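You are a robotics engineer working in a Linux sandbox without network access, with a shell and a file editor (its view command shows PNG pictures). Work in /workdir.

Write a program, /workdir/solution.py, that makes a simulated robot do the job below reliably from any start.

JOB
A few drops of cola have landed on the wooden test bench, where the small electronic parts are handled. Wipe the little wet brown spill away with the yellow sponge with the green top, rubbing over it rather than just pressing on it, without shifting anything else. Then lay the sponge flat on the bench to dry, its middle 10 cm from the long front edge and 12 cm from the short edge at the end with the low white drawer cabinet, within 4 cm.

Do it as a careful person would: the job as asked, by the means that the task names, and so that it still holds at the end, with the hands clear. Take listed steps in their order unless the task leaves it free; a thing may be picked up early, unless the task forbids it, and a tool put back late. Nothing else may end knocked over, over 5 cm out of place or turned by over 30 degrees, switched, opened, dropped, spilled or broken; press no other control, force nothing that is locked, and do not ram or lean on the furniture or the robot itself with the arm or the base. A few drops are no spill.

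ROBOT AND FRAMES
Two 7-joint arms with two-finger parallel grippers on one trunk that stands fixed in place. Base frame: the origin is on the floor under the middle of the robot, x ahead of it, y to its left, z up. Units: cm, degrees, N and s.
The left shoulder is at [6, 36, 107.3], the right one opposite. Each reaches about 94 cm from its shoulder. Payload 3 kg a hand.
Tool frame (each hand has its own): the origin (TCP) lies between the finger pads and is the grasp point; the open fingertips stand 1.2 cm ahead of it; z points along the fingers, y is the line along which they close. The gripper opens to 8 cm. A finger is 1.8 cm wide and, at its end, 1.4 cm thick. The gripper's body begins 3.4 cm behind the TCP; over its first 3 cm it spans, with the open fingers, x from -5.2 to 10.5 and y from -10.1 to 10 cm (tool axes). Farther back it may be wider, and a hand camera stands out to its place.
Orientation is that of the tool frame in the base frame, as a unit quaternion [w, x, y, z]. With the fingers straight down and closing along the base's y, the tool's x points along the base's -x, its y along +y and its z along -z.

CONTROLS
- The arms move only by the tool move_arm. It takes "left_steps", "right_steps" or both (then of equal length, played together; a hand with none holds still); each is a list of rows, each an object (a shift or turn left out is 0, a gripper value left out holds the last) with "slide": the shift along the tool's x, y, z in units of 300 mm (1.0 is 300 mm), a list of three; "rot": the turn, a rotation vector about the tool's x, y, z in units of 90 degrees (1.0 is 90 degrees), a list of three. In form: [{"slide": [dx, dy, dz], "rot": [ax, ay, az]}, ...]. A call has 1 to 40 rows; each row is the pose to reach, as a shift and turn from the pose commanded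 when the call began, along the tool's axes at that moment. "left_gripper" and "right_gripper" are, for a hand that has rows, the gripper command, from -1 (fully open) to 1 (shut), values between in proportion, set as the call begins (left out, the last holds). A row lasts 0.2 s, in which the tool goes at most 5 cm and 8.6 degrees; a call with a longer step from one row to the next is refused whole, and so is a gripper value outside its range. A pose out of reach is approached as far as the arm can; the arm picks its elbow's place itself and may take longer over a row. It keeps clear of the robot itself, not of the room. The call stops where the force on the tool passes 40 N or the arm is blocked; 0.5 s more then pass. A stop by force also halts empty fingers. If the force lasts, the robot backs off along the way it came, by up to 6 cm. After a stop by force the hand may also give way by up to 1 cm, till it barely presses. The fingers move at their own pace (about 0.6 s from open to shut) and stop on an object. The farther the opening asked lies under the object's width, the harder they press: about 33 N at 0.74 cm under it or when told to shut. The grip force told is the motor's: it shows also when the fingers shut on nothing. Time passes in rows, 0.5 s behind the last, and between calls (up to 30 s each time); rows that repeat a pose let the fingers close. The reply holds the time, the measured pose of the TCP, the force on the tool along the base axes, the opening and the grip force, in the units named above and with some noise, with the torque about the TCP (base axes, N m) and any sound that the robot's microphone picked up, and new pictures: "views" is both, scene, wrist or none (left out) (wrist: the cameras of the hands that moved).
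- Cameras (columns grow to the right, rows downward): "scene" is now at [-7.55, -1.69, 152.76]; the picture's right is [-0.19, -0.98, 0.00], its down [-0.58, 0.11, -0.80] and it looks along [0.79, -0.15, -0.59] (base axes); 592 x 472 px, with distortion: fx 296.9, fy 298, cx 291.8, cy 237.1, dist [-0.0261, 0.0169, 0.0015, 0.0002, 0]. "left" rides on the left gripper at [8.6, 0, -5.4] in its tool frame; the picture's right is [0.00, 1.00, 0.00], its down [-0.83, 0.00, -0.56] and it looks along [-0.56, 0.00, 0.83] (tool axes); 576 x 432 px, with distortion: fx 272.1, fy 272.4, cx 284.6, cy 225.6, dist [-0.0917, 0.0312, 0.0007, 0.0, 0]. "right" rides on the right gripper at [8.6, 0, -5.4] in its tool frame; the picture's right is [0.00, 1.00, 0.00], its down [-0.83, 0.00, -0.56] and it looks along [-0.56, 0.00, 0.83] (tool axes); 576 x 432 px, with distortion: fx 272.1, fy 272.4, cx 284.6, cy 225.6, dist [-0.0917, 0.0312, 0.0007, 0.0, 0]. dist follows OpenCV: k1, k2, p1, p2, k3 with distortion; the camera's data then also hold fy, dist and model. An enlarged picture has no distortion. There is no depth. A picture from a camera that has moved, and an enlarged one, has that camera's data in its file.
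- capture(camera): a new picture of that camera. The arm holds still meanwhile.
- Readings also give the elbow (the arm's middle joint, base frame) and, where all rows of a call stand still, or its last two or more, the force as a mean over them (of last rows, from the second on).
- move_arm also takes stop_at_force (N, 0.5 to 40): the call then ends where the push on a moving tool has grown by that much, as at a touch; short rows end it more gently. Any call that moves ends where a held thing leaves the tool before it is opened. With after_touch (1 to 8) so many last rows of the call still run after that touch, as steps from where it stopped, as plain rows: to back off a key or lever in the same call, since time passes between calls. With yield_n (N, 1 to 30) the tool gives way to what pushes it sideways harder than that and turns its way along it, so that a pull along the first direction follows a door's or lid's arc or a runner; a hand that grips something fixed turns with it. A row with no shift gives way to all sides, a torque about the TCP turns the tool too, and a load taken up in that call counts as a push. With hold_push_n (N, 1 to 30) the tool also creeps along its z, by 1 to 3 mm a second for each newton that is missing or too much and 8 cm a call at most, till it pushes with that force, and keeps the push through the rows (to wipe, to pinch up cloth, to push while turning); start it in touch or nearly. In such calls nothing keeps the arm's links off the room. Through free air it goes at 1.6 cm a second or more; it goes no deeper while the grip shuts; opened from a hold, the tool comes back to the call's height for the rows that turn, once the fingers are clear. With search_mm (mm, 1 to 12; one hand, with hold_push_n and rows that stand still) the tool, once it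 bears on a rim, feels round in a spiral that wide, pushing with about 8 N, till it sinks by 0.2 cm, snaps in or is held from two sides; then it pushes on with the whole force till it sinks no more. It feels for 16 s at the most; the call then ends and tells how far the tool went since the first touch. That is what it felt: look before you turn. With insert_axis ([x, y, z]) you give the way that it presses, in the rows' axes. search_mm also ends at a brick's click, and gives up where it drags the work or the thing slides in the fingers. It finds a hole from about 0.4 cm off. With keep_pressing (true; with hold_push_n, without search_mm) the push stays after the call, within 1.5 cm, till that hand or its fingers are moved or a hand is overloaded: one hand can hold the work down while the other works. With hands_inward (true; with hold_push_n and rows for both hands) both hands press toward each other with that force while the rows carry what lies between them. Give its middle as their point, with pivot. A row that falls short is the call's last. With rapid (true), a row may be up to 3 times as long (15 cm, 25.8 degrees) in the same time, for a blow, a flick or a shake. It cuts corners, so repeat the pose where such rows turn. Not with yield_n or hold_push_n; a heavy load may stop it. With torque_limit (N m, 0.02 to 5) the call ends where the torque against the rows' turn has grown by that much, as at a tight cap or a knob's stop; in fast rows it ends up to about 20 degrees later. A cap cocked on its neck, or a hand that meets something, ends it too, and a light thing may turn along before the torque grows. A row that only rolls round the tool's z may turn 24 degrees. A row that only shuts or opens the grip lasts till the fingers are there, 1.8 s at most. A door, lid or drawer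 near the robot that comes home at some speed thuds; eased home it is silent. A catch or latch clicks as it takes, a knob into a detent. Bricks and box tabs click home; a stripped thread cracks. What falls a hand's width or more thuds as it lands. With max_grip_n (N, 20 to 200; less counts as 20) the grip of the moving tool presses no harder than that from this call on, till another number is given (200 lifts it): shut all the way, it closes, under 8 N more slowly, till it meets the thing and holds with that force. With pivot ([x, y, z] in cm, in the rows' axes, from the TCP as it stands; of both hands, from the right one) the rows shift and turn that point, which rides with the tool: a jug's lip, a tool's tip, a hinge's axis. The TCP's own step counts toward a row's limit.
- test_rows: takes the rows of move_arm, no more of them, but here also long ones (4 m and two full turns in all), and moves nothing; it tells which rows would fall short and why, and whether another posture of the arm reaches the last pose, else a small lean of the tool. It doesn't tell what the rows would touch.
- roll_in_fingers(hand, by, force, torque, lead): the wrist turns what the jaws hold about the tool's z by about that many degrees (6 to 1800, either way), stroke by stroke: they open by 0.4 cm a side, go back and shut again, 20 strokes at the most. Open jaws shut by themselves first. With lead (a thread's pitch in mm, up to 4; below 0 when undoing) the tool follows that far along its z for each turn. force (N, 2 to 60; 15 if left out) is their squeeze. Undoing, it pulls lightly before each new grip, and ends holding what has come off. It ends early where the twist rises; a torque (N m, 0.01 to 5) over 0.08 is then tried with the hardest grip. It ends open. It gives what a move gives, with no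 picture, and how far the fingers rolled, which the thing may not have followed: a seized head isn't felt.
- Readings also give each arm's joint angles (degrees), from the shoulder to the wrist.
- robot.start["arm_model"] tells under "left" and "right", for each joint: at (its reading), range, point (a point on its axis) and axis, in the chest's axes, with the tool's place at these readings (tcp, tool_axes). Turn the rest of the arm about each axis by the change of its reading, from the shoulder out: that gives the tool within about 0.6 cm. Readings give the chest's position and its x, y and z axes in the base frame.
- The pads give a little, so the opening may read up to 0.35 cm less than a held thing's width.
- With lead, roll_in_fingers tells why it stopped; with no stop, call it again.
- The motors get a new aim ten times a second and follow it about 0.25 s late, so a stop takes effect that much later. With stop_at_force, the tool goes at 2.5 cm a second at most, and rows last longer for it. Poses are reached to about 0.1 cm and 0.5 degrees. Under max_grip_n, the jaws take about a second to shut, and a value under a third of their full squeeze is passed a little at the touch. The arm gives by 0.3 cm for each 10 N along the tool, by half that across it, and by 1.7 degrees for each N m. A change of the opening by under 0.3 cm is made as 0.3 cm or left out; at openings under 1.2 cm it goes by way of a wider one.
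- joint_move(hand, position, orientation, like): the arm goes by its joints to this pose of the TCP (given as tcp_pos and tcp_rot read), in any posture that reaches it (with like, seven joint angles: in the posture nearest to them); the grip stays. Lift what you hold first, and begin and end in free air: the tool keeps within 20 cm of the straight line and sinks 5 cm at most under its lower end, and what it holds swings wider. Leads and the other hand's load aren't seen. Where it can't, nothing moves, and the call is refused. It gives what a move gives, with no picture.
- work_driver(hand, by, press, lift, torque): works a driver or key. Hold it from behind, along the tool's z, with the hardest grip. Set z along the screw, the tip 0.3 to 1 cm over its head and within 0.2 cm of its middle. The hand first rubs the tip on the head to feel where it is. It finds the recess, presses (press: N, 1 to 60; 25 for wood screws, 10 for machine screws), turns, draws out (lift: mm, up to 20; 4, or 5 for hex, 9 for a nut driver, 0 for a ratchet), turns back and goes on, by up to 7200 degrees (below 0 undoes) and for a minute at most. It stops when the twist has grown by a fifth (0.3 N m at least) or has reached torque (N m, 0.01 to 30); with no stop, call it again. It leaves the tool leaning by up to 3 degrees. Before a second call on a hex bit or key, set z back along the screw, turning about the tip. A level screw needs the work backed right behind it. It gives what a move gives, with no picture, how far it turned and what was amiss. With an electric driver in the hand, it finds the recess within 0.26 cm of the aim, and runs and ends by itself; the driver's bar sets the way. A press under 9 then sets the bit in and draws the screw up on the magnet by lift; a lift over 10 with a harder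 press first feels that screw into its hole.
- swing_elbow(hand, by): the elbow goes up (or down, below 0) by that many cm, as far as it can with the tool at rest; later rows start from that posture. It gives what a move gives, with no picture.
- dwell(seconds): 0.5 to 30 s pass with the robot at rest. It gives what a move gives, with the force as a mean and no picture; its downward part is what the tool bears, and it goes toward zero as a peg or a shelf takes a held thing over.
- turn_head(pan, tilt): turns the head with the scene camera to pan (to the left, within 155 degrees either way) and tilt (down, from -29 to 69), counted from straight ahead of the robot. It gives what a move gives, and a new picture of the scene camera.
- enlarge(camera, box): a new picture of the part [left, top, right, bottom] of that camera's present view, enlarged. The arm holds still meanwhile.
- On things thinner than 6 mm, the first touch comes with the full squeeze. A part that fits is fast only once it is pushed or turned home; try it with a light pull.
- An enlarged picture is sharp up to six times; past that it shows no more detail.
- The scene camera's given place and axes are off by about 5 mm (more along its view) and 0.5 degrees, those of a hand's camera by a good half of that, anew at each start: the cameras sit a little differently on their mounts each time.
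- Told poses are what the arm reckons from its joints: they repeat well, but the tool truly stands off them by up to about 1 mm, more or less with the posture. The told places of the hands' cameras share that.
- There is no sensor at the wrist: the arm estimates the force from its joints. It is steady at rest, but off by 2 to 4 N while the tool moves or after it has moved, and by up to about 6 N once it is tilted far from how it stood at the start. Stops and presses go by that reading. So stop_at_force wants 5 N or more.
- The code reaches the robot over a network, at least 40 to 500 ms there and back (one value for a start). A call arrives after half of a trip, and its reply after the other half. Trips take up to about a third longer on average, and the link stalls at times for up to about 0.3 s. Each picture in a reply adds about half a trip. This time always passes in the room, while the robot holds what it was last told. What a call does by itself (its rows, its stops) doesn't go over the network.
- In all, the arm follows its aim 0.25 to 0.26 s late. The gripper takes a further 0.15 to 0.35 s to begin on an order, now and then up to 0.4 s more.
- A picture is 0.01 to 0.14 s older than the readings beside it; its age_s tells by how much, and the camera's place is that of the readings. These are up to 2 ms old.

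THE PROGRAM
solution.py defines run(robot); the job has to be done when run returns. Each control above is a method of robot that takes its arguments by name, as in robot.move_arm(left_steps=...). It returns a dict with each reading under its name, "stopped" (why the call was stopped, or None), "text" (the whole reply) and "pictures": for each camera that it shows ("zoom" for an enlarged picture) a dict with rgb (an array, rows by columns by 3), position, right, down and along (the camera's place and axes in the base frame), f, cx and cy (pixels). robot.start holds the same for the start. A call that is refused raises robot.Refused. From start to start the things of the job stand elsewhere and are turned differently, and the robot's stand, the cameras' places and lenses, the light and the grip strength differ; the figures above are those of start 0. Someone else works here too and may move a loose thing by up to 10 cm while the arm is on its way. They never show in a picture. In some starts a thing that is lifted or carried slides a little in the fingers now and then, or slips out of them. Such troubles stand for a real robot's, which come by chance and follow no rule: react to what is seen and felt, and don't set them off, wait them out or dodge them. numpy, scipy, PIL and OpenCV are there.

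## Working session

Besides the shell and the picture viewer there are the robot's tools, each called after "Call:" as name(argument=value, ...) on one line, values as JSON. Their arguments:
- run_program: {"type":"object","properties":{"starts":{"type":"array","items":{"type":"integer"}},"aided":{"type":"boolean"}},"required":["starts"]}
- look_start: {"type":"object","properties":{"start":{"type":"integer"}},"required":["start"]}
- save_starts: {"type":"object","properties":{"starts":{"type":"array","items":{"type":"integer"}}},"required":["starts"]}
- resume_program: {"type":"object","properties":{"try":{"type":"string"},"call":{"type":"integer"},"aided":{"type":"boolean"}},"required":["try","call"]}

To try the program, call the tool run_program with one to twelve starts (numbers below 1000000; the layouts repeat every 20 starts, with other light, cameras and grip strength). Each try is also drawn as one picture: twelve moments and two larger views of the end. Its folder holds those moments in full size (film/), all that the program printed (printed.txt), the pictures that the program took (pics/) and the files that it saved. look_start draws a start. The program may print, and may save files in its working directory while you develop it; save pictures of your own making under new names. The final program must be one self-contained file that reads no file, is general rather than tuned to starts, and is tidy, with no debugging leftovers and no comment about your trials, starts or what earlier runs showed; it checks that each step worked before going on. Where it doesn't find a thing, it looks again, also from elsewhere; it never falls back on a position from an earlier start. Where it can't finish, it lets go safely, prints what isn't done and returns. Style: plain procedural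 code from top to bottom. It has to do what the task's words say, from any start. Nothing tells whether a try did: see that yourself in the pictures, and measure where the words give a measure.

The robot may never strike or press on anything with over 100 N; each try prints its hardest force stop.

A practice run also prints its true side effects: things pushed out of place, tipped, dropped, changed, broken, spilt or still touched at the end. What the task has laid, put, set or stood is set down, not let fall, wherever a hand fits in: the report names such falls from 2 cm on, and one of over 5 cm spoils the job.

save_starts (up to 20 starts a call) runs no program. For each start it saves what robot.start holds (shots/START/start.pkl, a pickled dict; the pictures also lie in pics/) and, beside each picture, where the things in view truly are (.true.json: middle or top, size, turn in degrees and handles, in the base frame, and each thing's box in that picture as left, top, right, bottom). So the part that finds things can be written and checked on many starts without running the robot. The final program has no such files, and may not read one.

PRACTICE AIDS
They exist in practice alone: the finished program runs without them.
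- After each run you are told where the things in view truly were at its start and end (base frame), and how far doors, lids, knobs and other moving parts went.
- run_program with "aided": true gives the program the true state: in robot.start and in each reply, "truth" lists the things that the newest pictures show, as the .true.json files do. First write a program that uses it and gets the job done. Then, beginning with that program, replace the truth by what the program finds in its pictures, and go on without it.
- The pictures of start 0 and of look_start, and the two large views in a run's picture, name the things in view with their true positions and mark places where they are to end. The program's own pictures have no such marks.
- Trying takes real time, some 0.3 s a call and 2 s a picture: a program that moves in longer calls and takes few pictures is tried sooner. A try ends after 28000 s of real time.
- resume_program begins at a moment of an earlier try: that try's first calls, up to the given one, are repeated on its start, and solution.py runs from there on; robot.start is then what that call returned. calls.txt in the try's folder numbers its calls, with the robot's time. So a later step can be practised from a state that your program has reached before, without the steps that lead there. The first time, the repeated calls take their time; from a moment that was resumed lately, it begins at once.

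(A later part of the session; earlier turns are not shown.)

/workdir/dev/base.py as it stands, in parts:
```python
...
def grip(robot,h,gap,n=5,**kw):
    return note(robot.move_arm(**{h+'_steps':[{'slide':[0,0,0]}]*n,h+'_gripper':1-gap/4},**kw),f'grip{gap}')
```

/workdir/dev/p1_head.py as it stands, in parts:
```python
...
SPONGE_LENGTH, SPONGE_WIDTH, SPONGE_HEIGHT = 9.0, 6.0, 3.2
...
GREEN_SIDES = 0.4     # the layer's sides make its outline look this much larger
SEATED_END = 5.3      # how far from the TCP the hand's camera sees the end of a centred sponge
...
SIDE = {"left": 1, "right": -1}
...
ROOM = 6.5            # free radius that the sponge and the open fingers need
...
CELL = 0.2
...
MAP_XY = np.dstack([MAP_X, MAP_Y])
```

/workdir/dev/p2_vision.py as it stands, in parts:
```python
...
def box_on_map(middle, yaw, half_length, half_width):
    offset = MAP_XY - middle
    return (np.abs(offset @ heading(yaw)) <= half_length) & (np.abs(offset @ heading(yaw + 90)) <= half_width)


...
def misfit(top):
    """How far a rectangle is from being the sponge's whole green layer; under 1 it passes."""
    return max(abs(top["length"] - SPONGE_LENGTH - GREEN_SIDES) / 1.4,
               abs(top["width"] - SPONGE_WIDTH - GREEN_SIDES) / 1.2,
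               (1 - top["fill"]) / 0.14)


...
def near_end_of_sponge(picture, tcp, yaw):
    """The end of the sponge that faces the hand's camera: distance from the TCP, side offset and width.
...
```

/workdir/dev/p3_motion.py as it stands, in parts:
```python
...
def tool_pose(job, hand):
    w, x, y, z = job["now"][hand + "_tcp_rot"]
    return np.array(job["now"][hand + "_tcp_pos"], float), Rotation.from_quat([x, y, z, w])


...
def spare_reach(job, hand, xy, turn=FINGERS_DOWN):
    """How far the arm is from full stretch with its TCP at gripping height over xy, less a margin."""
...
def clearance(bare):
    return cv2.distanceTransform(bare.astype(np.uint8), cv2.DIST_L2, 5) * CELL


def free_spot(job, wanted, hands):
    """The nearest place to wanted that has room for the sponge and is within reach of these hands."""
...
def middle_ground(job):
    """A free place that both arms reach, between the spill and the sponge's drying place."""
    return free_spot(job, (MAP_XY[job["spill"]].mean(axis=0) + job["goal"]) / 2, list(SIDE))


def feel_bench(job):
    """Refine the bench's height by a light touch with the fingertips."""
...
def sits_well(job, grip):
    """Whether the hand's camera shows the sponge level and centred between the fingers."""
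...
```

```bash
cd /workdir && ls && ls runs | tail -20 && cat dev/build.sh && cat dev/p1_head.py dev/p2_vision.py
```

```text
dev
pics
runs
shots
solution.py
start0
002_start8
003_start0
004_start0
005_start0
005_start10
006_start1
006_start13
006_start14
006_start16
006_start3
006_start4
006_start5
006_start8
cd /workdir; cat dev/p1_head.py dev/p2_vision.py dev/p3_motion.py "$@" > solution.py; python3 -c "import ast;ast.parse(open('solution.py').read())"
"""Wipe the cola spill off the bench with the sponge, then lay the sponge down to dry.

Units are cm, degrees and N, in the robot's base frame.
"""
import itertools

import cv2
import numpy as np
from scipy.spatial.transform import Rotation

# The job and its sponge.
FROM_FRONT, FROM_END = 10.0, 12.0
SPONGE_LENGTH, SPONGE_WIDTH, SPONGE_HEIGHT = 9.0, 6.0, 3.2
GREEN_HEIGHT = 2.8    # middle of the green layer
GREEN_SIDES = 0.4     # the layer's sides make its outline look this much larger
SEATED_END = 5.3      # how far from the TCP the hand's camera sees the end of a centred sponge
CLEAN = 0.035         # a stain fainter than this cannot be told from the grain

# Heights of the TCP over the bench.
FINGERTIP = 1.2
GRIP_HEIGHT = 2.5
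CARRY_HEIGHT = 4.8
CLOSE_HEIGHT = 6.8
HOVER_HEIGHT = 15.0
WATCH_HEIGHT = 25.0

# Hands.
SIDE = {"left": 1, "right": -1}
OTHER = {"left": "right", "right": "left"}
FINGERS_DOWN = Rotation.from_quat([0, 1, 0, 0])
OPEN_GAP, GRIP_GAP = 8.0, 4.2
RUB_FORCE = 7.0
ROOM = 6.5            # free radius that the sponge and the open fingers need
PARK = {"left": (42, 42, 106), "right": (42, -42, 106)}
VIEWPOINTS = [{"left": (50, 21, 106), "right": (50, -17, 106)},
              {"left": (57, 33, 113), "right": (57, -7, 113)},
              {"left": (44, 7, 113), "right": (44, -31, 113)}]

# Top-down maps of the bench: rows run along x, columns along y.
CELL = 0.2
EDGE_BLUR = 0.4
MAP_X, MAP_Y = np.meshgrid(np.arange(25, 105, CELL), np.arange(-60, 60, CELL), indexing="ij")
MAP_XY = np.dstack([MAP_X, MAP_Y])


# ---------------------------------------------------------------- camera geometry

def pixels_to_plane(picture, pixels, z):
    """Where the rays through these pixels meet the level plane at height z."""
    lens = np.array([[picture["f"], 0, picture["cx"]],
                     [0, picture.get("fy", picture["f"]), picture["cy"]],
                     [0, 0, 1]])
    flat = cv2.undistortPoints(np.asarray(pixels, float).reshape(-1, 1, 2), lens,
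                               np.asarray(picture.get("dist", np.zeros(5)), float)).reshape(-1, 2)
    rays = picture["along"] + flat[:, :1] * picture["right"] + flat[:, 1:] * picture["down"]
    descent = np.minimum(rays[:, 2:], -0.02)
    return picture["position"][:2] + rays[:, :2] * (z - picture["position"][2]) / descent


def colours_on_plane(picture, xy, z):
    """Log colours that the picture shows at a grid of points at height z, and which are in view."""
    offset = np.dstack([xy, np.full(xy.shape[:2], z)]) - picture["position"]
    depth = np.maximum(offset @ picture["along"], 0.01)
    a, b = offset @ picture["right"] / depth, offset @ picture["down"] / depth
    k1, k2, p1, p2, k3 = picture.get("dist", np.zeros(5))
    r2 = np.minimum(a * a + b * b, 3.0)
    gain = 1 + r2 * (k1 + r2 * (k2 + r2 * k3))
    u = picture["cx"] + picture["f"] * (a * gain + 2 * p1 * a * b + p2 * (r2 + 2 * a * a))
    v = picture["cy"] + picture.get("fy", picture["f"]) * (b * gain + 2 * p2 * a * b + p1 * (r2 + 2 * b * b))
    height, width = picture["rgb"].shape[:2]
    seen = (r2 < 3.0) & (u > 1) & (u < width - 2) & (v > 1) & (v < height - 2)
    smooth = cv2.GaussianBlur(picture["rgb"].astype(np.float32), (0, 0), 0.8)
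    colours = cv2.remap(smooth, np.clip(u, 0, width - 1).astype(np.float32),
                        np.clip(v, 0, height - 1).astype(np.float32), cv2.INTER_LINEAR)
    return np.log(colours + 4), seen


def heading(degrees):
    return np.array([np.cos(np.radians(degrees)), np.sin(np.radians(degrees))])


def bearing(vector):
    return np.degrees(np.arctan2(vector[1], vector[0]))


def fold(degrees):
    """The same line's direction, between -90 and 90 degrees."""
    return (degrees + 90) % 180 - 90


def disc(radius):
    size = 2 * int(round(radius / CELL)) + 1
    return cv2.getStructuringElement(cv2.MORPH_ELLIPSE, (size, size))


def grown(mask, radius):
    return cv2.dilate(mask.astype(np.uint8), disc(radius)) > 0


def opened(mask, radius):
    return cv2.morphologyEx(mask.astype(np.uint8), cv2.MORPH_OPEN, disc(radius)) > 0


def patches(mask, least_area):
    """The connected parts of a map that cover at least that many square cm."""
    count, labels, stats, _ = cv2.connectedComponentsWithStats(mask.astype(np.uint8), connectivity=4)
    return [labels == k for k in range(1, count) if stats[k, cv2.CC_STAT_AREA] * CELL ** 2 >= least_area]


def box_on_map(middle, yaw, half_length, half_width):
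    offset = MAP_XY - middle
    return (np.abs(offset @ heading(yaw)) <= half_length) & (np.abs(offset @ heading(yaw + 90)) <= half_width)


# ---------------------------------------------------------------- finding things

def green_outlines(picture):
    """Outlines of the green areas in a picture, the largest first."""
    red, green, blue = cv2.split(cv2.GaussianBlur(picture["rgb"].astype(np.float32), (0, 0), 1.3))
    mask = ((green > 1.1 * red + 1) & (green > 1.04 * blue + 1)).astype(np.uint8)
    mask = cv2.morphologyEx(mask, cv2.MORPH_OPEN, np.ones((5, 5), np.uint8))
    mask = cv2.morphologyEx(mask, cv2.MORPH_CLOSE, np.ones((5, 5), np.uint8))
    outlines = cv2.findContours(mask, cv2.RETR_EXTERNAL, cv2.CHAIN_APPROX_NONE)[0]
    outlines = sorted(outlines, key=cv2.contourArea, reverse=True)
    return [outline[:, 0] for outline in outlines if cv2.contourArea(outline) > 200]


def fit_rectangle(points):
    """The tightest rectangle round an outline, and the share of it that the outline fills."""
    points = points.astype(np.float32)
    middle, (length, width), yaw = cv2.minAreaRect(points)
    if width > length:
        length, width, yaw = width, length, yaw + 90
    return {"xy": np.array(middle), "yaw": fold(yaw), "length": length, "width": width,
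            "fill": cv2.contourArea(points) / max(length * width, 1e-6)}


def misfit(top):
    """How far a rectangle is from being the sponge's whole green layer; under 1 it passes."""
    return max(abs(top["length"] - SPONGE_LENGTH - GREEN_SIDES) / 1.4,
               abs(top["width"] - SPONGE_WIDTH - GREEN_SIDES) / 1.2,
               (1 - top["fill"]) / 0.14)


def tops_at(sightings, z):
    return [fit_rectangle(pixels_to_plane(picture, outline, z)) for picture, outline in sightings]


def find_sponge(pictures, bench_z):
    """The sponge as it lies flat on the bench, from the picture that shows it best; or None."""
    sightings = [(picture, outline) for picture in pictures for outline in green_outlines(picture)]
    return min((top for top in tops_at(sightings, bench_z + GREEN_HEIGHT) if misfit(top) < 1),
               key=misfit, default=None)


def triangulate_bench_height(pictures):
    """The bench height at which two pictures put a sponge-sized green top in the same place; or None."""
    sightings = [(picture, outline) for picture in pictures for outline in green_outlines(picture)[:4]]
    high = min(picture["position"][2] for picture in pictures) - 10
    found = []
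    for pair in itertools.combinations(sightings, 2):
        if np.linalg.norm(pair[0][0]["position"] - pair[1][0]["position"]) < 20:
            continue
        # The two images of one level shape drift apart in proportion to the error in height.
        apart_high, apart_low = (a["xy"] - b["xy"] for a, b in (tops_at(pair, high), tops_at(pair, high - 10)))
        drift = (apart_low - apart_high) / 10
        z = high + apart_high @ drift / (drift @ drift)
        a, b = tops_at(pair, z)
        if z < high and np.linalg.norm(a["xy"] - b["xy"]) < 2.5 and max(misfit(a), misfit(b)) < 1:
            found.append((misfit(a) + misfit(b), z - GREEN_HEIGHT))
    return min(found)[1] if found else None


def map_bench(picture, bench_z, on_bench):
    """A top-down map of one picture, with the bare wood that spreads from round the point on_bench."""
    colours, seen = colours_on_plane(picture, MAP_XY, bench_z)
    distance = np.linalg.norm(MAP_XY - on_bench, axis=2)
    ring = seen & (distance > 5) & (distance < 12)
    if not ring.any():
        return None
    red, green, blue = cv2.split(colours)
    light, greener, bluer = (channel - np.median(channel[ring]) for channel in (red, green - red, blue - red))
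    wood_like = seen & (light > -1.4) & (np.abs(greener) < 0.27) & (bluer > -0.45) & (bluer < 0.35)
    # Shadows and grain change the colour softly; things and the bench's edges change it sharply.
    steps = sum((cv2.dilate(channel, disc(EDGE_BLUR)) - cv2.erode(channel, disc(EDGE_BLUR))) ** 2
                for channel in (green, 2 * (blue - red)))
    plain = opened(wood_like & (steps < 0.3 ** 2), 1.0)
    bare = max(patches(plain, 100), key=lambda patch: (patch & ring).sum(), default=None)
    if bare is None:
        return None
    bare = seen & ~opened(~grown(bare, EDGE_BLUR), 0.4)
    white = seen & ~bare & (bluer > 0.12) & (light > -0.9)
    return {"colours": colours, "seen": seen, "bare": bare, "white": white}


def fit_edge(along, across):
    """Slope, offset and length of the straight edge that the most points lie on; or None."""
    best = np.zeros(len(along), bool)
    for i, j in itertools.combinations(range(0, len(along), max(1, len(along) // 24)), 2):
        slope = (across[j] - across[i]) / (along[j] - along[i])
        near = np.abs(across[i] + slope * (along - along[i]) - across) < 0.4
        if abs(slope) < 0.5 and near.sum() > best.sum():
            best = near
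    length = best.sum() * CELL
    return (*np.polyfit(along[best], across[best], 1), length) if length > 10 else None


def find_corner(view):
    """The bench's front corner at the white cabinet, and the direction in from its front edge; or None."""
    top = view["bare"]
    # Only where the picture goes on past the wood is there an edge.
    past = int(1.0 / CELL)
    columns = np.flatnonzero(top.any(axis=0))
    first_rows = top.argmax(axis=0)[columns]
    real = (first_rows >= past) & view["seen"][first_rows - past, columns]
    front = fit_edge(MAP_Y[0, columns[real]], MAP_X[first_rows[real], 0])
    rows = np.flatnonzero(top.any(axis=1))
    first_columns = top.argmax(axis=1)[rows]
    real = (first_columns >= past) & view["seen"][rows, first_columns - past]
    end = fit_edge(MAP_X[rows[real], 0], MAP_Y[0, first_columns[real]])
    if front is None or end is None or abs(front[0] + end[0]) > 0.08:
        return None
    corner = np.linalg.solve([[1, -front[0]], [-end[0], 1]], [front[1], end[1]])
    yaw = -np.degrees(np.arctan(front[0]))
    beyond = box_on_map(corner + 25 * heading(yaw) - 15 * heading(yaw + 90), yaw, 20, 15)
    if (view["white"] & beyond).sum() * CELL ** 2 < 100:
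        return None
    return {"xy": corner, "yaw": yaw, "support": min(front[2], end[2])}


def bench_area(corner, margin):
    """The cells of the map that lie at least that far inside the bench's two edges."""
    offset = MAP_XY - corner["xy"]
    return (offset @ heading(corner["yaw"]) > margin) & (offset @ heading(corner["yaw"] + 90) > margin)


def find_spill(view, area):
    """The map of the largest evenly brown patch in that area which has bare wood round it; or None."""
    spills = []
    for patch in patches(opened(view["seen"] & ~view["bare"] & area, 1.2), 4):
        rim = grown(patch, 2.0) & ~grown(patch, 0.8)
        if patch.sum() * CELL ** 2 > 100 or view["bare"][rim].mean() < 0.7:
            continue
        core = ~grown(~patch, 0.8)
        red, green, blue = (view["colours"][core] - np.median(view["colours"][rim & view["bare"]], axis=0)).T
        darker, redder, browner = -red, red - green, red - blue
        brown = ((darker > 0.24) & (darker < 1.1) & (redder > 0.04) & (redder < 0.5)
                 & (browner > 0.1) & (browner < 0.9))
        if brown.mean() > 0.75:
            spills.append(patch)
    return max(spills, key=np.sum, default=None)


def stain_left(picture, bench_z, outline, bench_yaw):
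    """How much browner than the wood beside it the worst spot within the spill's outline still is.

    Each line of the grain is compared with itself on both sides of the outline.
    """
    middle = MAP_XY[outline].mean(axis=0)
    radius = np.linalg.norm(MAP_XY[outline] - middle, axis=1).max() + 3
    steps = np.arange(-radius, radius, CELL)
    grid = middle + steps[:, None, None] * heading(bench_yaw) + steps[None, :, None] * heading(bench_yaw + 90)
    colours, seen = colours_on_plane(picture, grid, bench_z)
    cells = tuple(np.round((grid - MAP_XY[0, 0]) / CELL).astype(int).transpose(2, 0, 1))
    inside, margin, flanks = outline[cells], grown(outline, 0.6)[cells], grown(outline, 2.6)[cells]
    if not seen[flanks].all():
        return np.inf
    brownness = colours[..., 0] - colours[..., 2]
    excess = np.zeros(inside.shape, np.float32)
    for row in np.flatnonzero(margin.any(axis=1)):
        wood = flanks[row] & ~margin[row]
        line = np.polyfit(steps[wood], brownness[row, wood], 1)
        excess[row] = (brownness[row] - np.polyval(line, steps)) * margin[row]
    return float(cv2.GaussianBlur(excess, (0, 0), 0.6 / CELL)[inside].max())


def near_end_of_sponge(picture, tcp, yaw):
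    """The end of the sponge that faces the hand's camera: distance from the TCP, side offset and width.

    It is measured at the height where the top of a well-gripped sponge lies, so a sponge that
    hangs low or askew shows as too narrow or too short.
    """
    outlines = green_outlines(picture)
    if not outlines:
        return None
    points = pixels_to_plane(picture, outlines[0], tcp[2] + SPONGE_HEIGHT - GRIP_HEIGHT) - tcp[:2]
    towards_camera, sideways = points @ heading(yaw + 180), points @ heading(yaw + 90)
    end = sideways[towards_camera > towards_camera.max() - 2]
    return towards_camera.max(), (end.max() + end.min()) / 2, end.max() - end.min()
```

```bash
cd /workdir && cat dev/p3_motion.py && cat dev/trace.py dev/summ.py
```

```text
# ---------------------------------------------------------------- moving the arms

def tool_turn(yaw, pitch=0, roll=0):
    """Fingers down, leaning a little if asked; at yaw 0 they close along y, the camera nearest the robot."""
    return Rotation.from_euler("ZYX", [yaw, pitch, roll], degrees=True) * FINGERS_DOWN


def tool_pose(job, hand):
    w, x, y, z = job["now"][hand + "_tcp_rot"]
    return np.array(job["now"][hand + "_tcp_pos"], float), Rotation.from_quat([x, y, z, w])


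def over_bench(job, xy, height):
    return np.array([xy[0], xy[1], job["bench_z"] + height])


def height_of(job, hand):
    return tool_pose(job, hand)[0][2] - job["bench_z"]


def shoulder_of(job, hand):
    point = job["robot"].start["arm_model"][hand]["point"][0]
    return np.array(job["now"]["chest position"]) + np.array(point) @ np.array(job["now"]["chest axes"])


def spare_reach(job, hand, xy, turn=FINGERS_DOWN):
    """How far the arm is from full stretch with its TCP at gripping height over xy, less a margin."""
    model = job["robot"].start["arm_model"][hand]
    shoulder, elbow, wrist = (np.array(model["point"][k]) for k in (0, 3, 4))
    to_tcp = np.array(model["tcp"]) - wrist
    hand_length = abs(to_tcp @ model["axis"][6])
    wrist_offset = np.sqrt(to_tcp @ to_tcp - hand_length ** 2)
    x, y, z = turn.inv().apply(over_bench(job, xy, GRIP_HEIGHT) - shoulder_of(job, hand))
    needed = np.hypot(np.hypot(x, y) - wrist_offset, z - hand_length)
    return np.linalg.norm(elbow - shoulder) + np.linalg.norm(wrist - elbow) - needed - 1.8


def send(job, **arguments):
    job["now"] = job["robot"].move_arm(**arguments)
    return job["now"]


def way_to(job, hand, position, turn):
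    """The shift and the turn that lead to a pose, in the tool's axes."""
    here, turned = tool_pose(job, hand)
    return turned.inv().apply(np.array(position, float) - here), (turned.inv() * turn).as_rotvec(degrees=True)


def move(job, poses, step=4.0, **options):
    """One straight move of each hand in poses to its (position, turn), by step cm a row."""
    ways = {hand: way_to(job, hand, *pose) for hand, pose in poses.items()}
    rows = max(max(np.linalg.norm(shift) / step, np.linalg.norm(spin) / 7) for shift, spin in ways.values())
    shares = np.linspace(0, 1, int(np.clip(np.ceil(rows), 1, 40)) + 1)[1:]
    steps = {hand + "_steps": [{"slide": (share * shift / 30).tolist(), "rot": (share * spin / 90).tolist()}
                               for share in shares]
             for hand, (shift, spin) in ways.items()}
    return send(job, **steps, **options)


def arrived(job, poses):
    ways = [way_to(job, hand, *pose) for hand, pose in poses.items()]
    return all(np.linalg.norm(shift) < 0.8 and np.linalg.norm(spin) < 3 for shift, spin in ways)


def travel(job, poses, step=4.0, **options):
    """Move empty hands through free air, and make sure that they get there."""
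    for _ in range(2):
        reply = move(job, poses, step, **options)
        if arrived(job, poses):
            return reply
    raise RuntimeError(f"an arm did not get where it was sent ({reply['stopped']})")


def move_to_height(job, hand, height, step, **options):
    here, turned = tool_pose(job, hand)
    return move(job, {hand: (over_bench(job, here, height), turned)}, step, **options)


def rise(job, hand):
    if height_of(job, hand) < CLOSE_HEIGHT - 1:
        move_to_height(job, hand, CLOSE_HEIGHT, 1.2)
    if height_of(job, hand) < HOVER_HEIGHT - 1:
        move_to_height(job, hand, HOVER_HEIGHT, 3.0)


def park(job, hand):
    pose = {hand: (PARK[hand], FINGERS_DOWN)}
    if not arrived(job, pose):
        rise(job, hand)
        travel(job, pose)


def lower_to_touch(job, hand, expected, lowest, step):
    """Lower the hand till it touches, trying again where that comes too early; True if it touched."""
    for _ in range(3):
        before = height_of(job, hand)
        touched = move_to_height(job, hand, lowest, step, stop_at_force=6)["stopped"] is not None
        if not touched or height_of(job, hand) < expected + 0.4 or before - height_of(job, hand) < 0.3:
            break
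    return touched


def set_gap(job, hand, gap):
    for _ in range(3):
        send(job, **{hand + "_steps": [{"slide": [0, 0, 0]}] * 4, hand + "_gripper": 1 - 2 * gap / OPEN_GAP})
        if abs(job["now"][hand + "_finger_gap"] - gap) < 0.5:
            return


def squeezes(job, hand):
    return job["now"][hand + "_gripper_force"] > 2.5 and job["now"][hand + "_finger_gap"] > GRIP_GAP - 1


# ---------------------------------------------------------------- looking round

def look_from(job, viewpoint):
    poses = {hand: (position, FINGERS_DOWN) for hand, position in viewpoint.items()}
    pictures = travel(job, poses, views="wrist")["pictures"]
    return [pictures["left"], pictures["right"]]


def clearance(bare):
    return cv2.distanceTransform(bare.astype(np.uint8), cv2.DIST_L2, 5) * CELL


def free_spot(job, wanted, hands):
    """The nearest place to wanted that has room for the sponge and is within reach of these hands."""
    spots = MAP_XY[clearance(job["bare"]) > ROOM]
    for spot in spots[np.argsort(np.linalg.norm(spots - wanted, axis=1))]:
        if all(spare_reach(job, hand, spot) > 0 for hand in hands):
            return spot
    raise RuntimeError("there is no free place on the bench within reach")


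def survey(job):
    """Find the bench, its corner, its bare parts, the sponge and the spill, from more places if need be."""
    pictures, bench_z = [], None
    for viewpoint in VIEWPOINTS:
        pictures += look_from(job, viewpoint)
        bench_z = bench_z or triangulate_bench_height(pictures)
        sponge = bench_z and find_sponge(pictures[-2:], bench_z)
        if not sponge:
            continue
        views = [view for view in (map_bench(picture, bench_z, sponge["xy"]) for picture in pictures) if view]
        corners = [corner for corner in map(find_corner, views) if corner]
        if not corners:
            continue
        corner = max(corners, key=lambda found: found["support"])
        spills = [find_spill(view, bench_area(corner, 1.0)) for view in views]
        spills = [spill for spill in spills if spill is not None]
        if not spills:
            continue
        under_sponge = box_on_map(sponge["xy"], sponge["yaw"], SPONGE_LENGTH / 2 + 4, SPONGE_WIDTH / 2 + 4)
        bare = np.any([view["bare"] for view in views] + [under_sponge], axis=0) & bench_area(corner, 0)
        spill = max(spills, key=np.sum)
        goal = corner["xy"] + FROM_FRONT * heading(corner["yaw"]) + FROM_END * heading(corner["yaw"] + 90)
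        job.update(bench_z=bench_z, bench_yaw=corner["yaw"], bare=bare & ~spill, goal=goal,
                   sponge=sponge, spill=spill)
        if np.linalg.norm(free_spot(job, goal, []) - goal) < 1:
            return
    if "goal" not in job:
        raise RuntimeError("the sponge, the bench's corner or the spill was not found")


def middle_ground(job):
    """A free place that both arms reach, between the spill and the sponge's drying place."""
    return free_spot(job, (MAP_XY[job["spill"]].mean(axis=0) + job["goal"]) / 2, list(SIDE))


def feel_bench(job):
    """Refine the bench's height by a light touch with the fingertips."""
    spot = middle_ground(job)
    if np.linalg.norm(spot - job["sponge"]["xy"]) < 2 * ROOM:
        spot = free_spot(job, job["goal"], [])
    if np.linalg.norm(spot - job["sponge"]["xy"]) < 2 * ROOM:
        spot = free_spot(job, MAP_XY[job["spill"]].mean(axis=0), [])
    hand = max(SIDE, key=lambda hand: spare_reach(job, hand, spot))
    park(job, OTHER[hand])
    travel(job, {hand: (over_bench(job, spot, CLOSE_HEIGHT + 1), tool_turn(job["bench_yaw"]))})
    if not lower_to_touch(job, hand, FINGERTIP + 1.2, FINGERTIP + 1.2, 0.5):
        if lower_to_touch(job, hand, FINGERTIP + 0.6, FINGERTIP - 1.2, 0.12):
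            job["bench_z"] += height_of(job, hand) - FINGERTIP
    rise(job, hand)


def search_sponge(job):
    for hand in SIDE:
        rise(job, hand)
    for viewpoint in VIEWPOINTS:
        job["sponge"] = find_sponge(look_from(job, viewpoint), job["bench_z"])
        if job["sponge"]:
            return job["sponge"]
    raise RuntimeError("the sponge is not to be seen lying flat on the bench")


# ---------------------------------------------------------------- handling the sponge

def plan_grip(job, sponge, wanted_hands):
    """A grip across the sponge's width: upright with a wanted hand if possible, leaning only if need be."""
    grips = []
    for hand, pitch, roll in itertools.product(SIDE, (0, -8, 8, -16, 16), (0, -6, 6)):
        easy_yaw = bearing(sponge["xy"] - shoulder_of(job, hand)[:2]) / 2
        yaw = easy_yaw + fold(sponge["yaw"] - easy_yaw)
        spare = spare_reach(job, hand, sponge["xy"], tool_turn(yaw, pitch, roll))
        if spare > 0:
            cost = (abs(pitch) + 3 * abs(roll), hand not in wanted_hands, -spare)
            grips.append((cost, {"hand": hand, "yaw": yaw, "lean": (pitch, roll)}))
    if not grips:
        raise RuntimeError("the sponge lies out of reach")
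    return min(grips, key=lambda entry: entry[0])[1]


def sits_well(job, grip):
    """Whether the hand's camera shows the sponge level and centred between the fingers."""
    picture = job["robot"].capture(camera=grip["hand"])["pictures"][grip["hand"]]
    end = near_end_of_sponge(picture, tool_pose(job, grip["hand"])[0], grip["yaw"])
    if end is None:
        return False
    distance, offset, width = end
    return abs(distance - SEATED_END) < 1.3 and abs(offset) < 1.0 and abs(width - SPONGE_WIDTH) < 1.3


def pick_up(job, wanted_hands):
    """One attempt to take the sponge; it is broken off where the sponge is not where it was seen."""
    sponge = job["sponge"] or search_sponge(job)
    grip = plan_grip(job, sponge, wanted_hands)
    hand = grip["hand"]
    park(job, OTHER[hand])
    rise(job, hand)
    for height, leeway in ((HOVER_HEIGHT, 2.0), (CLOSE_HEIGHT, 1.2)):
        pose = (over_bench(job, sponge["xy"], height), tool_turn(grip["yaw"], *grip["lean"]))
        picture = travel(job, {hand: pose}, views="wrist")["pictures"][hand]
        job["sponge"] = seen = find_sponge([picture], job["bench_z"])
        if not seen or np.linalg.norm(seen["xy"] - sponge["xy"]) > leeway or abs(fold(seen["yaw"] - grip["yaw"])) > 15:
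            return
        sponge = seen
        grip["yaw"] += fold(seen["yaw"] - grip["yaw"])

    job["sponge"] = None
    travel(job, {hand: (over_bench(job, sponge["xy"], CLOSE_HEIGHT - 1), tool_turn(grip["yaw"], *grip["lean"]))})
    lower_to_touch(job, hand, GRIP_HEIGHT, GRIP_HEIGHT, 0.4)
    if height_of(job, hand) > GRIP_HEIGHT + 0.6 or not sits_well(job, grip):
        return
    job["grip"] = grip
    set_gap(job, hand, GRIP_GAP)
    lift(job)


def put_down(job):
    """Set the sponge down below the hand, let go and draw the hand up."""
    grip = job["grip"]
    hand = grip["hand"]
    if squeezes(job, hand):
        lower_to_touch(job, hand, GRIP_HEIGHT, FINGERTIP + 0.4, 0.25)
    set_gap(job, hand, OPEN_GAP)
    job["grip"] = None
    job["sponge"] = {"xy": tool_pose(job, hand)[0][:2], "yaw": grip["yaw"]}
    rise(job, hand)


def keeps_hold(job):
    """True while the sponge is well held; one that has slid or slipped is set down, to be taken anew."""
    if squeezes(job, job["grip"]["hand"]) and sits_well(job, job["grip"]):
        return True
    put_down(job)
    return False


def lift(job):
    if squeezes(job, job["grip"]["hand"]):
        move_to_height(job, job["grip"]["hand"], CARRY_HEIGHT, 0.8)
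    return keeps_hold(job)


def carry(job, xy, yaw):
    """Carry the sponge just over the bench to xy; False if it had to be let go on the way."""
    grip = job["grip"]
    hand = grip["hand"]
    park(job, OTHER[hand])
    pose = {hand: (over_bench(job, xy, CARRY_HEIGHT), tool_turn(yaw, *grip["lean"]))}
    for _ in range(3):
        move(job, pose, 2.0)
        grip["yaw"] = bearing(-tool_pose(job, hand)[1].apply([1, 0, 0]))
        if not keeps_hold(job):
            return False
        if arrived(job, pose):
            return True
    raise RuntimeError("the sponge could not be carried to where it is needed")


def take_sponge(job, hands):
    """Get the sponge into one of these hands, held upright, passing it over by way of the bench if need be."""
    for _ in range(12):
        grip = job["grip"]
        if grip is None:
            pick_up(job, hands)
        elif grip["hand"] in hands and grip["lean"] == (0, 0):
            return
        elif carry(job, middle_ground(job), grip["yaw"]):
            put_down(job)
    raise RuntimeError("no firm hold of the sponge could be had")


# ---------------------------------------------------------------- the job

def watch_spill(job, hand):
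    """A picture of the spill's place from the free hand."""
    spot = MAP_XY[job["spill"]].mean(axis=0) + (-4, 23 * SIDE[hand])
    rise(job, hand)
    pose = (over_bench(job, spot, WATCH_HEIGHT), tool_turn(-25 * SIDE[hand]))
    return travel(job, {hand: pose}, views="wrist")["pictures"][hand]


def plan_strokes(job, bare):
    """The hand's yaw and the ends of strokes that run across the whole spill and meet nothing else."""
    points = MAP_XY[job["spill"]]
    middle = points.mean(axis=0)
    in_the_way = ~bare & ~grown(job["spill"], 1.5)
    plans = []
    for overrun, turn in itertools.product((2.4, 1.0, -1.0), (0, 30, -30, 60, -60)):
        yaw = job["bench_yaw"] + turn
        half_stroke = max(np.abs((points - middle) @ heading(yaw + 90)).max() + overrun, 2.0)
        lane = max(np.abs((points - middle) @ heading(yaw)).max() - SPONGE_LENGTH / 2 + 2, 0.8)
        swept = box_on_map(middle, yaw, lane + SPONGE_LENGTH / 2 + 1, half_stroke + SPONGE_WIDTH / 2 + 1)
        ends = [middle + lane * shift * heading(yaw) + half_stroke * end * heading(yaw + 90)
                for shift, end in ((0, 1), (0, -1), (1, 1), (1, -1), (0, 1), (-1, -1), (-1, 1), (0, -1), (0, 1))]
        plans.append(((swept & in_the_way).sum() * CELL ** 2 // 1, yaw, ends))
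    return min(plans, key=lambda plan: plan[0])[1:]


def rub(job, yaw, ends):
    """Rub to and fro between the ends with a steady, light push; True if all strokes were made."""
    hand = job["grip"]["hand"]
    if not carry(job, ends[0], yaw):
        return False
    lower_to_touch(job, hand, GRIP_HEIGHT, FINGERTIP + 0.4, 0.25)
    for first in range(0, len(ends) - 1, 2):
        here, turned = tool_pose(job, hand)
        points = np.vstack([np.linspace(start, end, int(np.linalg.norm(end - start) / 1.4) + 2)[1:]
                            for start, end in zip([here[:2], ends[first + 1]], ends[first + 1:first + 3])])
        rows = [{"slide": (turned.inv().apply([*(point - here[:2]), 0]) / 30).tolist()} for point in points]
        stopped = send(job, **{hand + "_steps": rows}, hold_push_n=RUB_FORCE)["stopped"]
        # A sponge that has crept up between the fingers would let their tips scrape the bench.
        if stopped or not squeezes(job, hand) or height_of(job, hand) < FINGERTIP + 0.2:
            put_down(job)
            return False
    lift(job)
    return True


def wipe_spill(job):
    """Rub over the spill till the other hand's camera shows it gone; False if a stain stays."""
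    middle = MAP_XY[job["spill"]].mean(axis=0)
    hand = max(SIDE, key=lambda hand: spare_reach(job, hand, middle))
    aside = free_spot(job, middle + 20 * SIDE[hand] * heading(job["bench_yaw"] + 90), [hand])
    rubs = 0
    for _ in range(14):
        take_sponge(job, [hand])
        if not carry(job, aside, job["bench_yaw"]):
            continue
        picture = watch_spill(job, OTHER[hand])
        if rubs and stain_left(picture, job["bench_z"], job["spill"], job["bench_yaw"]) < CLEAN:
            return True
        if rubs == 4:
            break
        view = map_bench(picture, job["bench_z"], middle)
        if view and not rubs:
            outline = find_spill(view, grown(job["spill"], 4))
            if outline is not None and outline.sum() > 0.7 * job["spill"].sum():
                job["spill"] = outline
        rubs += rub(job, *plan_strokes(job, view["bare"] if view else job["bare"]))
    return False


def lay_sponge(job):
    """Lay the sponge at its drying place and see that it lies there; False if it does not."""
    spot = free_spot(job, job["goal"], [])
    hands = [hand for hand in SIDE if spare_reach(job, hand, spot) > 0]
    if not hands:
        raise RuntimeError("the drying place is out of reach")
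    for _ in range(10):
        take_sponge(job, hands)
        if carry(job, spot, job["bench_yaw"]):
            put_down(job)
            if np.linalg.norm(search_sponge(job)["xy"] - spot) < 1.8:
                break
    return job["grip"] is None and np.linalg.norm(job["sponge"]["xy"] - job["goal"]) < 3.5


def let_go_safely(job):
    if job["grip"]:
        put_down(job)
    if "bench_z" in job:
        for hand in SIDE:
            rise(job, hand)


def run(robot):
    job = {"robot": robot, "now": robot.start, "grip": None}
    wiped = laid = False
    try:
        survey(job)
        feel_bench(job)
        wiped = wipe_spill(job)
        laid = lay_sponge(job)
    except (RuntimeError, robot.Refused) as trouble:
        print(f"Stopped: {trouble}")
    try:
        let_go_safely(job)
    except robot.Refused as trouble:
        print(f"Not done: the hands could not be drawn clear: {trouble}")
    if not wiped:
        print("Not done: the spill was not seen to be gone.")
    if not laid:
        print("Not done: the sponge was not seen lying at its drying place.")
    if wiped and laid:
        print("Done: the spill is wiped away and the sponge lies flat at its drying place.")


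def _log(*a):
    with open('trace.txt', 'a') as f: print(*a, file=f)


def _fmt(v):
    if isinstance(v, dict): return '{' + ' '.join(f'{k}={_fmt(x)}' for k, x in v.items() if k not in ('colours',)) + '}'
    if isinstance(v, np.ndarray): return f'map{v.sum()*CELL**2:.0f}@{MAP_XY[v].mean(0).round(1)}' if v.dtype == bool else str(v.round(2).tolist())
    if isinstance(v, (tuple, list)): return '(' + ' '.join(map(_fmt, v)) + ')'
    if isinstance(v, (float, np.floating)): return f'{v:.3f}'.rstrip('0')
    return str(v)
def _wrap(name):
    f = globals()[name]
    def g(*a, **k):
        r = f(*a, **k); _log('   ', name, '->', _fmt(r)[:200]); return r
    globals()[name] = g
for _n in ('find_sponge', 'triangulate_bench_height', 'find_corner', 'find_spill', 'stain_left', 'near_end_of_sponge', 'plan_grip', 'free_spot', 'keeps_hold', 'rub', 'put_down', 'plan_strokes'): _wrap(_n)
_send = send
def send(job, **k):
    r = _send(job, **k)
    _log(r['clock'], *[f"{h[0].upper()} {r[h+'_tcp_pos']} F{r[h+'_wrist_force']} gap {r[h+'_finger_gap']} {r[h+'_gripper_force']} q4 {r[h+'_joint angles'][3]}" for h in SIDE if h + '_steps' in k], {a: b for a, b in k.items() if 'steps' not in a} or '', (r['stopped'] or '')[:90], [l for l in r['text'].split('\n') if 'sound' in l.lower()] or '')
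    for t in r.get('truth') or []:
        if t['name'] == 'sponge' and k.get('views'): _log('    TRUE', t['centre'])
    return r
_feel = feel_bench
def feel_bench(job):
    z = job['bench_z']; _feel(job); _log('    BENCH', round(z, 2), round(job['bench_z'], 2), 'GOAL', job['goal'].round(2))
import sys,re,glob,os
for d in sys.argv[1:]:
    f=[p for p in glob.glob(d+'/**/trace.txt',recursive=True)]
    t=open(f[0]).read() if f else ''
    g=lambda p: re.findall(p,t)
    ne=[tuple(map(float,x.split())) for x in g(r'near_end_of_sponge -> \((.*)\)')]
    print(os.path.basename(d),'B',g(r'BENCH (.*)'),'grips',[a[0]+b for a,b in g(r'hand=(\w+) yaw=\S+ lean=(\(.*\))')],'lost',len(g('keeps_hold -> False')),'miss',len(g('find_sponge -> None')),'rub',g(r'rub -> (\w)'),'stain',g(r'stain_left -> (\S+)'),'end',ne and (min(n[0] for n in ne),max(n[0] for n in ne)),'w',ne and (min(n[2] for n in ne),max(n[2] for n in ne)),'q4',min(map(float,g(r'q4 (\S+)')),default=0),open(d+'/printed.txt').read()[:60].strip()[:5])
```

```bash
cd /workdir && for d in runs/006_* runs/005_*; do echo "== $d"; f=$(find $d -name trace.txt); grep -E "near_end|plan_grip|find_sponge|rub ->|put_down" $f | sed -E 's/near_end_of_sponge -> /E/; s/find_sponge -> \{xy=\[[^]]*\] yaw=[^ ]* /F{/; s/plan_grip -> \{hand=/G{/; s/ +/ /g; s/length=//; s/width=//; s/fill=//' | tr '\n' ' ' | cut -c1-1100; echo; done
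```

```text
== runs/006_start1
 F{9.061 6.294 0.935}  G{right yaw=-79.533 lean=(0 0)}  F{9.596 6.565 0.969}  F{10.004 6.793 0.971}  E(5.419 0.085 6.642)  E(5.79 0.074 6.09)  E(5.706 0.049 6.076)  put_down -> None  G{left yaw=-79.288 lean=(0 0)}  F{9.853 6.793 0.967}  F{10.461 7.086 0.97}  E(5.337 0.075 7.386)  F{9.727 6.534 0.942}  G{left yaw=-79.91 lean=(0 0)}  F{9.841 6.766 0.97}  F{10.536 7.149 0.969}  E(5.394 -0.015 7.277)  E(5.745 -0.083 6.73)  E(5.753 -0.083 6.645)  E(5.777 -0.107 6.609)  E(5.48 -0.133 7.241)  rub -> True  E(5.576 -0.067 7.068)  E(5.613 -0.112 7.055)  put_down -> None  F{9.363 6.249 0.948} 

== runs/006_start13
 F{9.56 6.923 0.928}  G{left yaw=-100.574 lean=(0 0)}  F{9.547 6.581 0.972}  F{9.901 6.667 0.966}  E(5.191 0.032 6.537)  E(5.536 -0.372 5.936)  E(5.703 -0.205 5.789)  E(5.623 -0.449 5.885)  E(5.588 -0.313 6.002)  rub -> True  E(5.587 -0.183 5.968)  E(5.633 -0.385 5.981)  put_down -> None  F{9.631 6.87 0.939} 

== runs/006_start14
 F{9.152 6.255 0.937}  G{left yaw=-98.554 lean=(0 0)}  F{9.7 6.602 0.968}  F{10.065 6.772 0.97}  E(5.327 0.034 6.626)  E(5.582 0.105 6.311)  E(5.507 0.034 6.228)  E(5.478 -0.019 6.29)  E(5.378 0.102 6.5)  rub -> True  E(5.37 0.079 6.485)  E(5.408 0.083 6.434)  put_down -> None  F{8.942 6.163 0.962} 

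== runs/006_start16
 F{9.235 6.491 0.94}  G{right yaw=-49.034 lean=(0 0)}  F{9.672 6.619 0.976}  F{10.263 6.908 0.968}  E(5.336 0.051 7.042)  E(5.661 0.161 6.531)  E(5.692 0.154 6.497)  put_down -> None  G{left yaw=-48.926 lean=(0 0)}  F{9.439 6.476 0.968}  F{9.675 6.611 0.964}  E(5.307 0.006 6.258)  E(5.57 -0.226 5.903)  E(5.596 -0.182 5.831)  E(5.607 -0.258 5.856)  E(5.266 -0.268 6.467)  rub -> True  E(5.339 -0.26 6.332)  E(5.333 -0.276 6.366)  put_down -> None  F{9.421 6.399 0.952} 

== runs/006_start3
 F{9.341 6.264 0.941}  G{left yaw=68.1 lean=(0 0)}  F{9.6 6.542 0.969}  F{9.966 6.768 0.962}  E(5.294 0.004 6.638)  E(5.607 0.166 6.275)  E(5.605 0.191 6.218)  E(5.603 0.092 6.204)  E(5.569 0.147 6.375)  rub -> True  E(5.545 0.143 6.304)  E(5.612 0.087 6.307)  put_down -> None  F{9.291 6.302 0.95} 

== runs/006_start4
 F{9.778 6.254 0.936}  G{left yaw=-37.942 lean=(0 0)}  F{9.502 6.511 0.974}  F{9.647 6.508 0.97}  E(5.05 -0.024 6.354)  E(5.416 -0.061 5.906)  E(5.513 -0.14 5.814)  E(5.451 -0.135 5.909)  E(5.325 -0.108 6.257)  rub -> True  E(5.365 -0.144 6.122)  E(5.445 -0.102 6.038)  put_down -> None  F{9.353 6.394 0.958} 

== runs/006_start5
 F{9.735 6.319 0.929}  G{right yaw=-20.565 lean=(0 0)}  F{9.413 6.356 0.968}  F{9.512 6.365 0.971}  E(5.299 -0.048 5.837)  E(5.56 -0.025 5.537)  E(5.511 -0.023 5.555)  put_down -> None  G{left yaw=-19.226 lean=(0 0)}  F{9.629 6.578 0.974}  F{10.032 6.728 0.973}  E(5.312 -0.062 6.504)  E(5.53 0.078 6.254)  E(5.524 0.036 6.272)  E(5.484 0.053 6.266)  put_down -> None  rub -> False  G{left yaw=0.344 lean=(0 0)}  F{9.616 6.56 0.974}  F{10.043 6.724 0.968}  E(5.239 -0.008 6.555)  E(5.526 0.021 6.186)  E(5.559 0.1 6.077)  E(5.543 0.012 6.089)  E(5.236 0.062 6.746)  rub -> True  E(5.276 0.087 6.656)  E(5.279 0.019 6.692)  put_down -> None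  G{right yaw=0.458 lean=(0 0)}  F{9.335 6.328 0.969}  F{9.433 6.328 0.968}  E(5.255 0.002 5.755)  put_down -> None  G{right yaw=0.958 lean=(0 0)}  F{9.369 6.33 0.967}  F{9.431 6.343 0.97}  E(5.166 0.002 5.869)  E(5.498 -0.029 5.512)  E(5.497 -0.131 5.446)  put_down -> None  F{9.193 6.258 0.963} 

== runs/006_start8
 F{9.38 6.476 0.94}  G{left yaw=-88.516 lean=(0 0)}  F{9.82 6.741 0.972}  F{10.304 7.004 0.969}  E(5.314 0.033 7.153)  E(5.677 0.003 6.544)  E(5.731 -0.129 6.461)  E(5.758 -0.167 6.491)  E(5.614 -0.162 6.618)  rub -> True  E(5.63 -0.098 6.538)  E(5.633 -0.202 6.606)  put_down -> None  F{9.429 6.281 0.949} 

== runs/005_start0

== runs/005_start10
```

```bash
cd /workdir && python3 - <<'EOF'
import re
p='dev/p1_head.py'; s=open(p).read()
s=s.replace('''SEATED_END = 5.3      # how far from the TCP the hand's camera sees the end of a centred sponge
''','''SEATED_END = 5.4      # how far from the TCP the hand's camera sees the end of a centred sponge
''')
open(p,'w').write(s)

p='dev/p2_vision.py'; s=open(p).read()
old=s[s.index('def misfit(top):'):s.index('def tops_at')]
new='''def misfit(top):
    """How far a rectangle is from the size and shape of the sponge's whole green layer; under 1 it passes."""
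    long_scale = top["length"] / (SPONGE_LENGTH + GREEN_SIDES)
    wide_scale = top["width"] / (SPONGE_WIDTH + GREEN_SIDES)
    return max(abs((long_scale + wide_scale) / 2 - 1) / 0.22, abs(long_scale - wide_scale) / 0.15,
               (1 - top["fill"]) / 0.14)


'''
s=s.replace(old,new)
open(p,'w').write(s)

p='dev/p3_motion.py'; s=open(p).read()
old=s[s.index('def sits_well'):s.index('def pick_up')]
new='''def sits_well(job, grip):
    """Whether the hand's camera shows the sponge centred between the fingers, as high as when first seen there."""
    picture = job["robot"].capture(camera=grip["hand"])["pictures"][grip["hand"]]
    end = near_end_of_sponge(picture, tool_pose(job, grip["hand"])[0], grip["yaw"])
    if end is None:
        return False
    distance, offset, width = end
    first_width = grip.setdefault("first_width", width)
    return (abs(distance - SEATED_END) < 1.3 and abs(offset) < 1.0
            and 0.75 < first_width / SPONGE_WIDTH < 1.45 and 0.74 < width / first_width < 1.18)


'''
s=s.replace(old,new)

old=s[s.index('def clearance(bare)'):s.index('def survey')]
new='''def free_spot(job, wanted, hands=(), taken=False):
    """The nearest place to wanted that has room for the sponge and is within reach of these hands."""
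    free = np.logical_and(job["bare"], np.logical_not(taken))
    spots = MAP_XY[cv2.distanceTransform(free.astype(np.uint8), cv2.DIST_L2, 5) * CELL > ROOM]
    for spot in spots[np.argsort(np.linalg.norm(spots - wanted, axis=1))]:
        if all(spare_reach(job, hand, spot) > 0 for hand in hands):
            return spot
    raise RuntimeError("there is no free place on the bench within reach")


'''
s=s.replace(old,new)
s=s.replace('free_spot(job, goal, [])','free_spot(job, goal)').replace('spot = free_spot(job, job["goal"], [])\n    hands','spot = free_spot(job, job["goal"])\n    hands')
old=s[s.index('def feel_bench'):s.index('    hand = max(SIDE, key=lambda hand: spare_reach(job, hand, spot))')]
new='''def feel_bench(job):
    """Refine the bench's height by a light touch with the fingertips, on bare wood beside the sponge."""
    sponge = box_on_map(job["sponge"]["xy"], job["sponge"]["yaw"], SPONGE_LENGTH / 2 + 1, SPONGE_WIDTH / 2 + 1)
    spot = free_spot(job, middle_ground(job), taken=sponge)
'''
s=s.replace(old,new)
open(p,'w').write(s)
EOF
grep -n "free_spot\|clearance" dev/*.py; sh dev/build.sh dev/trace.py; cat dev/t_vis.py
```

```text
dev/p3_motion.py:124:def free_spot(job, wanted, hands=(), taken=False):
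dev/p3_motion.py:158:        if np.linalg.norm(free_spot(job, goal) - goal) < 1:
dev/p3_motion.py:166:    return free_spot(job, (MAP_XY[job["spill"]].mean(axis=0) + job["goal"]) / 2, list(SIDE))
dev/p3_motion.py:172:    spot = free_spot(job, middle_ground(job), taken=sponge)
dev/p3_motion.py:353:    aside = free_spot(job, middle + 20 * SIDE[hand] * heading(job["bench_yaw"] + 90), [hand])
dev/p3_motion.py:375:    spot = free_spot(job, job["goal"])
dev/trace.py:18:for _n in ('find_sponge', 'triangulate_bench_height', 'find_corner', 'find_spill', 'stain_left', 'near_end_of_sponge', 'plan_grip', 'free_spot', 'keeps_hold', 'rub', 'put_down', 'plan_strokes'): _wrap(_n)
import sys; sys.path.insert(0,'/workdir/dev')
from util import pic,load
import json,time
exec(open('/workdir/dev/p1_head.py').read()+open('/workdir/dev/p2_vision.py').read())
tiles=[]
for s in map(int,sys.argv[1:]):
    d=load(s); P=d['pictures']
    T=[t for t in json.load(open(f'/workdir/shots/{s}/pics/000_scene.true.json'))['things'] if t['name']=='sponge'][0]
    t0=time.time()
    z=triangulate_bench_height([P['left'],P['right']])
    out=f'{s} z {z and round(z,2)} '
    for c in ('left','right'):
        sp=find_sponge([P[c]],76)
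        out+=f"| {c} "+(f"{np.round(sp['xy']-T['centre'][:2],1)} {sp['length']:.1f}x{sp['width']:.1f} f{sp['fill']:.2f}" if sp else 'none')
        v=map_bench(P[c],76,np.array(T['centre'][:2]))
        if c=='right':
            co=find_corner(v); out+=f" corner {co and (co['xy'].round(1).tolist(),round(float(co['yaw']),1))}"
        sm=find_spill(v,MAP_X>0); out+=f" spill {None if sm is None else (MAP_XY[sm].mean(0).round(1).tolist(),round(float(sm.sum()*.04)))}"
        im=np.zeros(v['seen'].shape+(3,),np.uint8); im[v['seen']]=60; im[v['bare']]=(120,180,220); im[v['white']]=255
        if sm is not None: im[sm]=(0,0,200)
        im=cv2.resize(im,None,fx=.45,fy=.45,interpolation=cv2.INTER_AREA); cv2.putText(im,f'{s}{c[0]}',(2,14),0,.5,(0,255,0),1); tiles.append(im)
    print(out)
while len(tiles)%6: tiles.append(tiles[0]*0)
cv2.imwrite('/workdir/dev/m.png',np.vstack([np.hstack(tiles[i:i+6]) for i in range(0,len(tiles),6)]))
```

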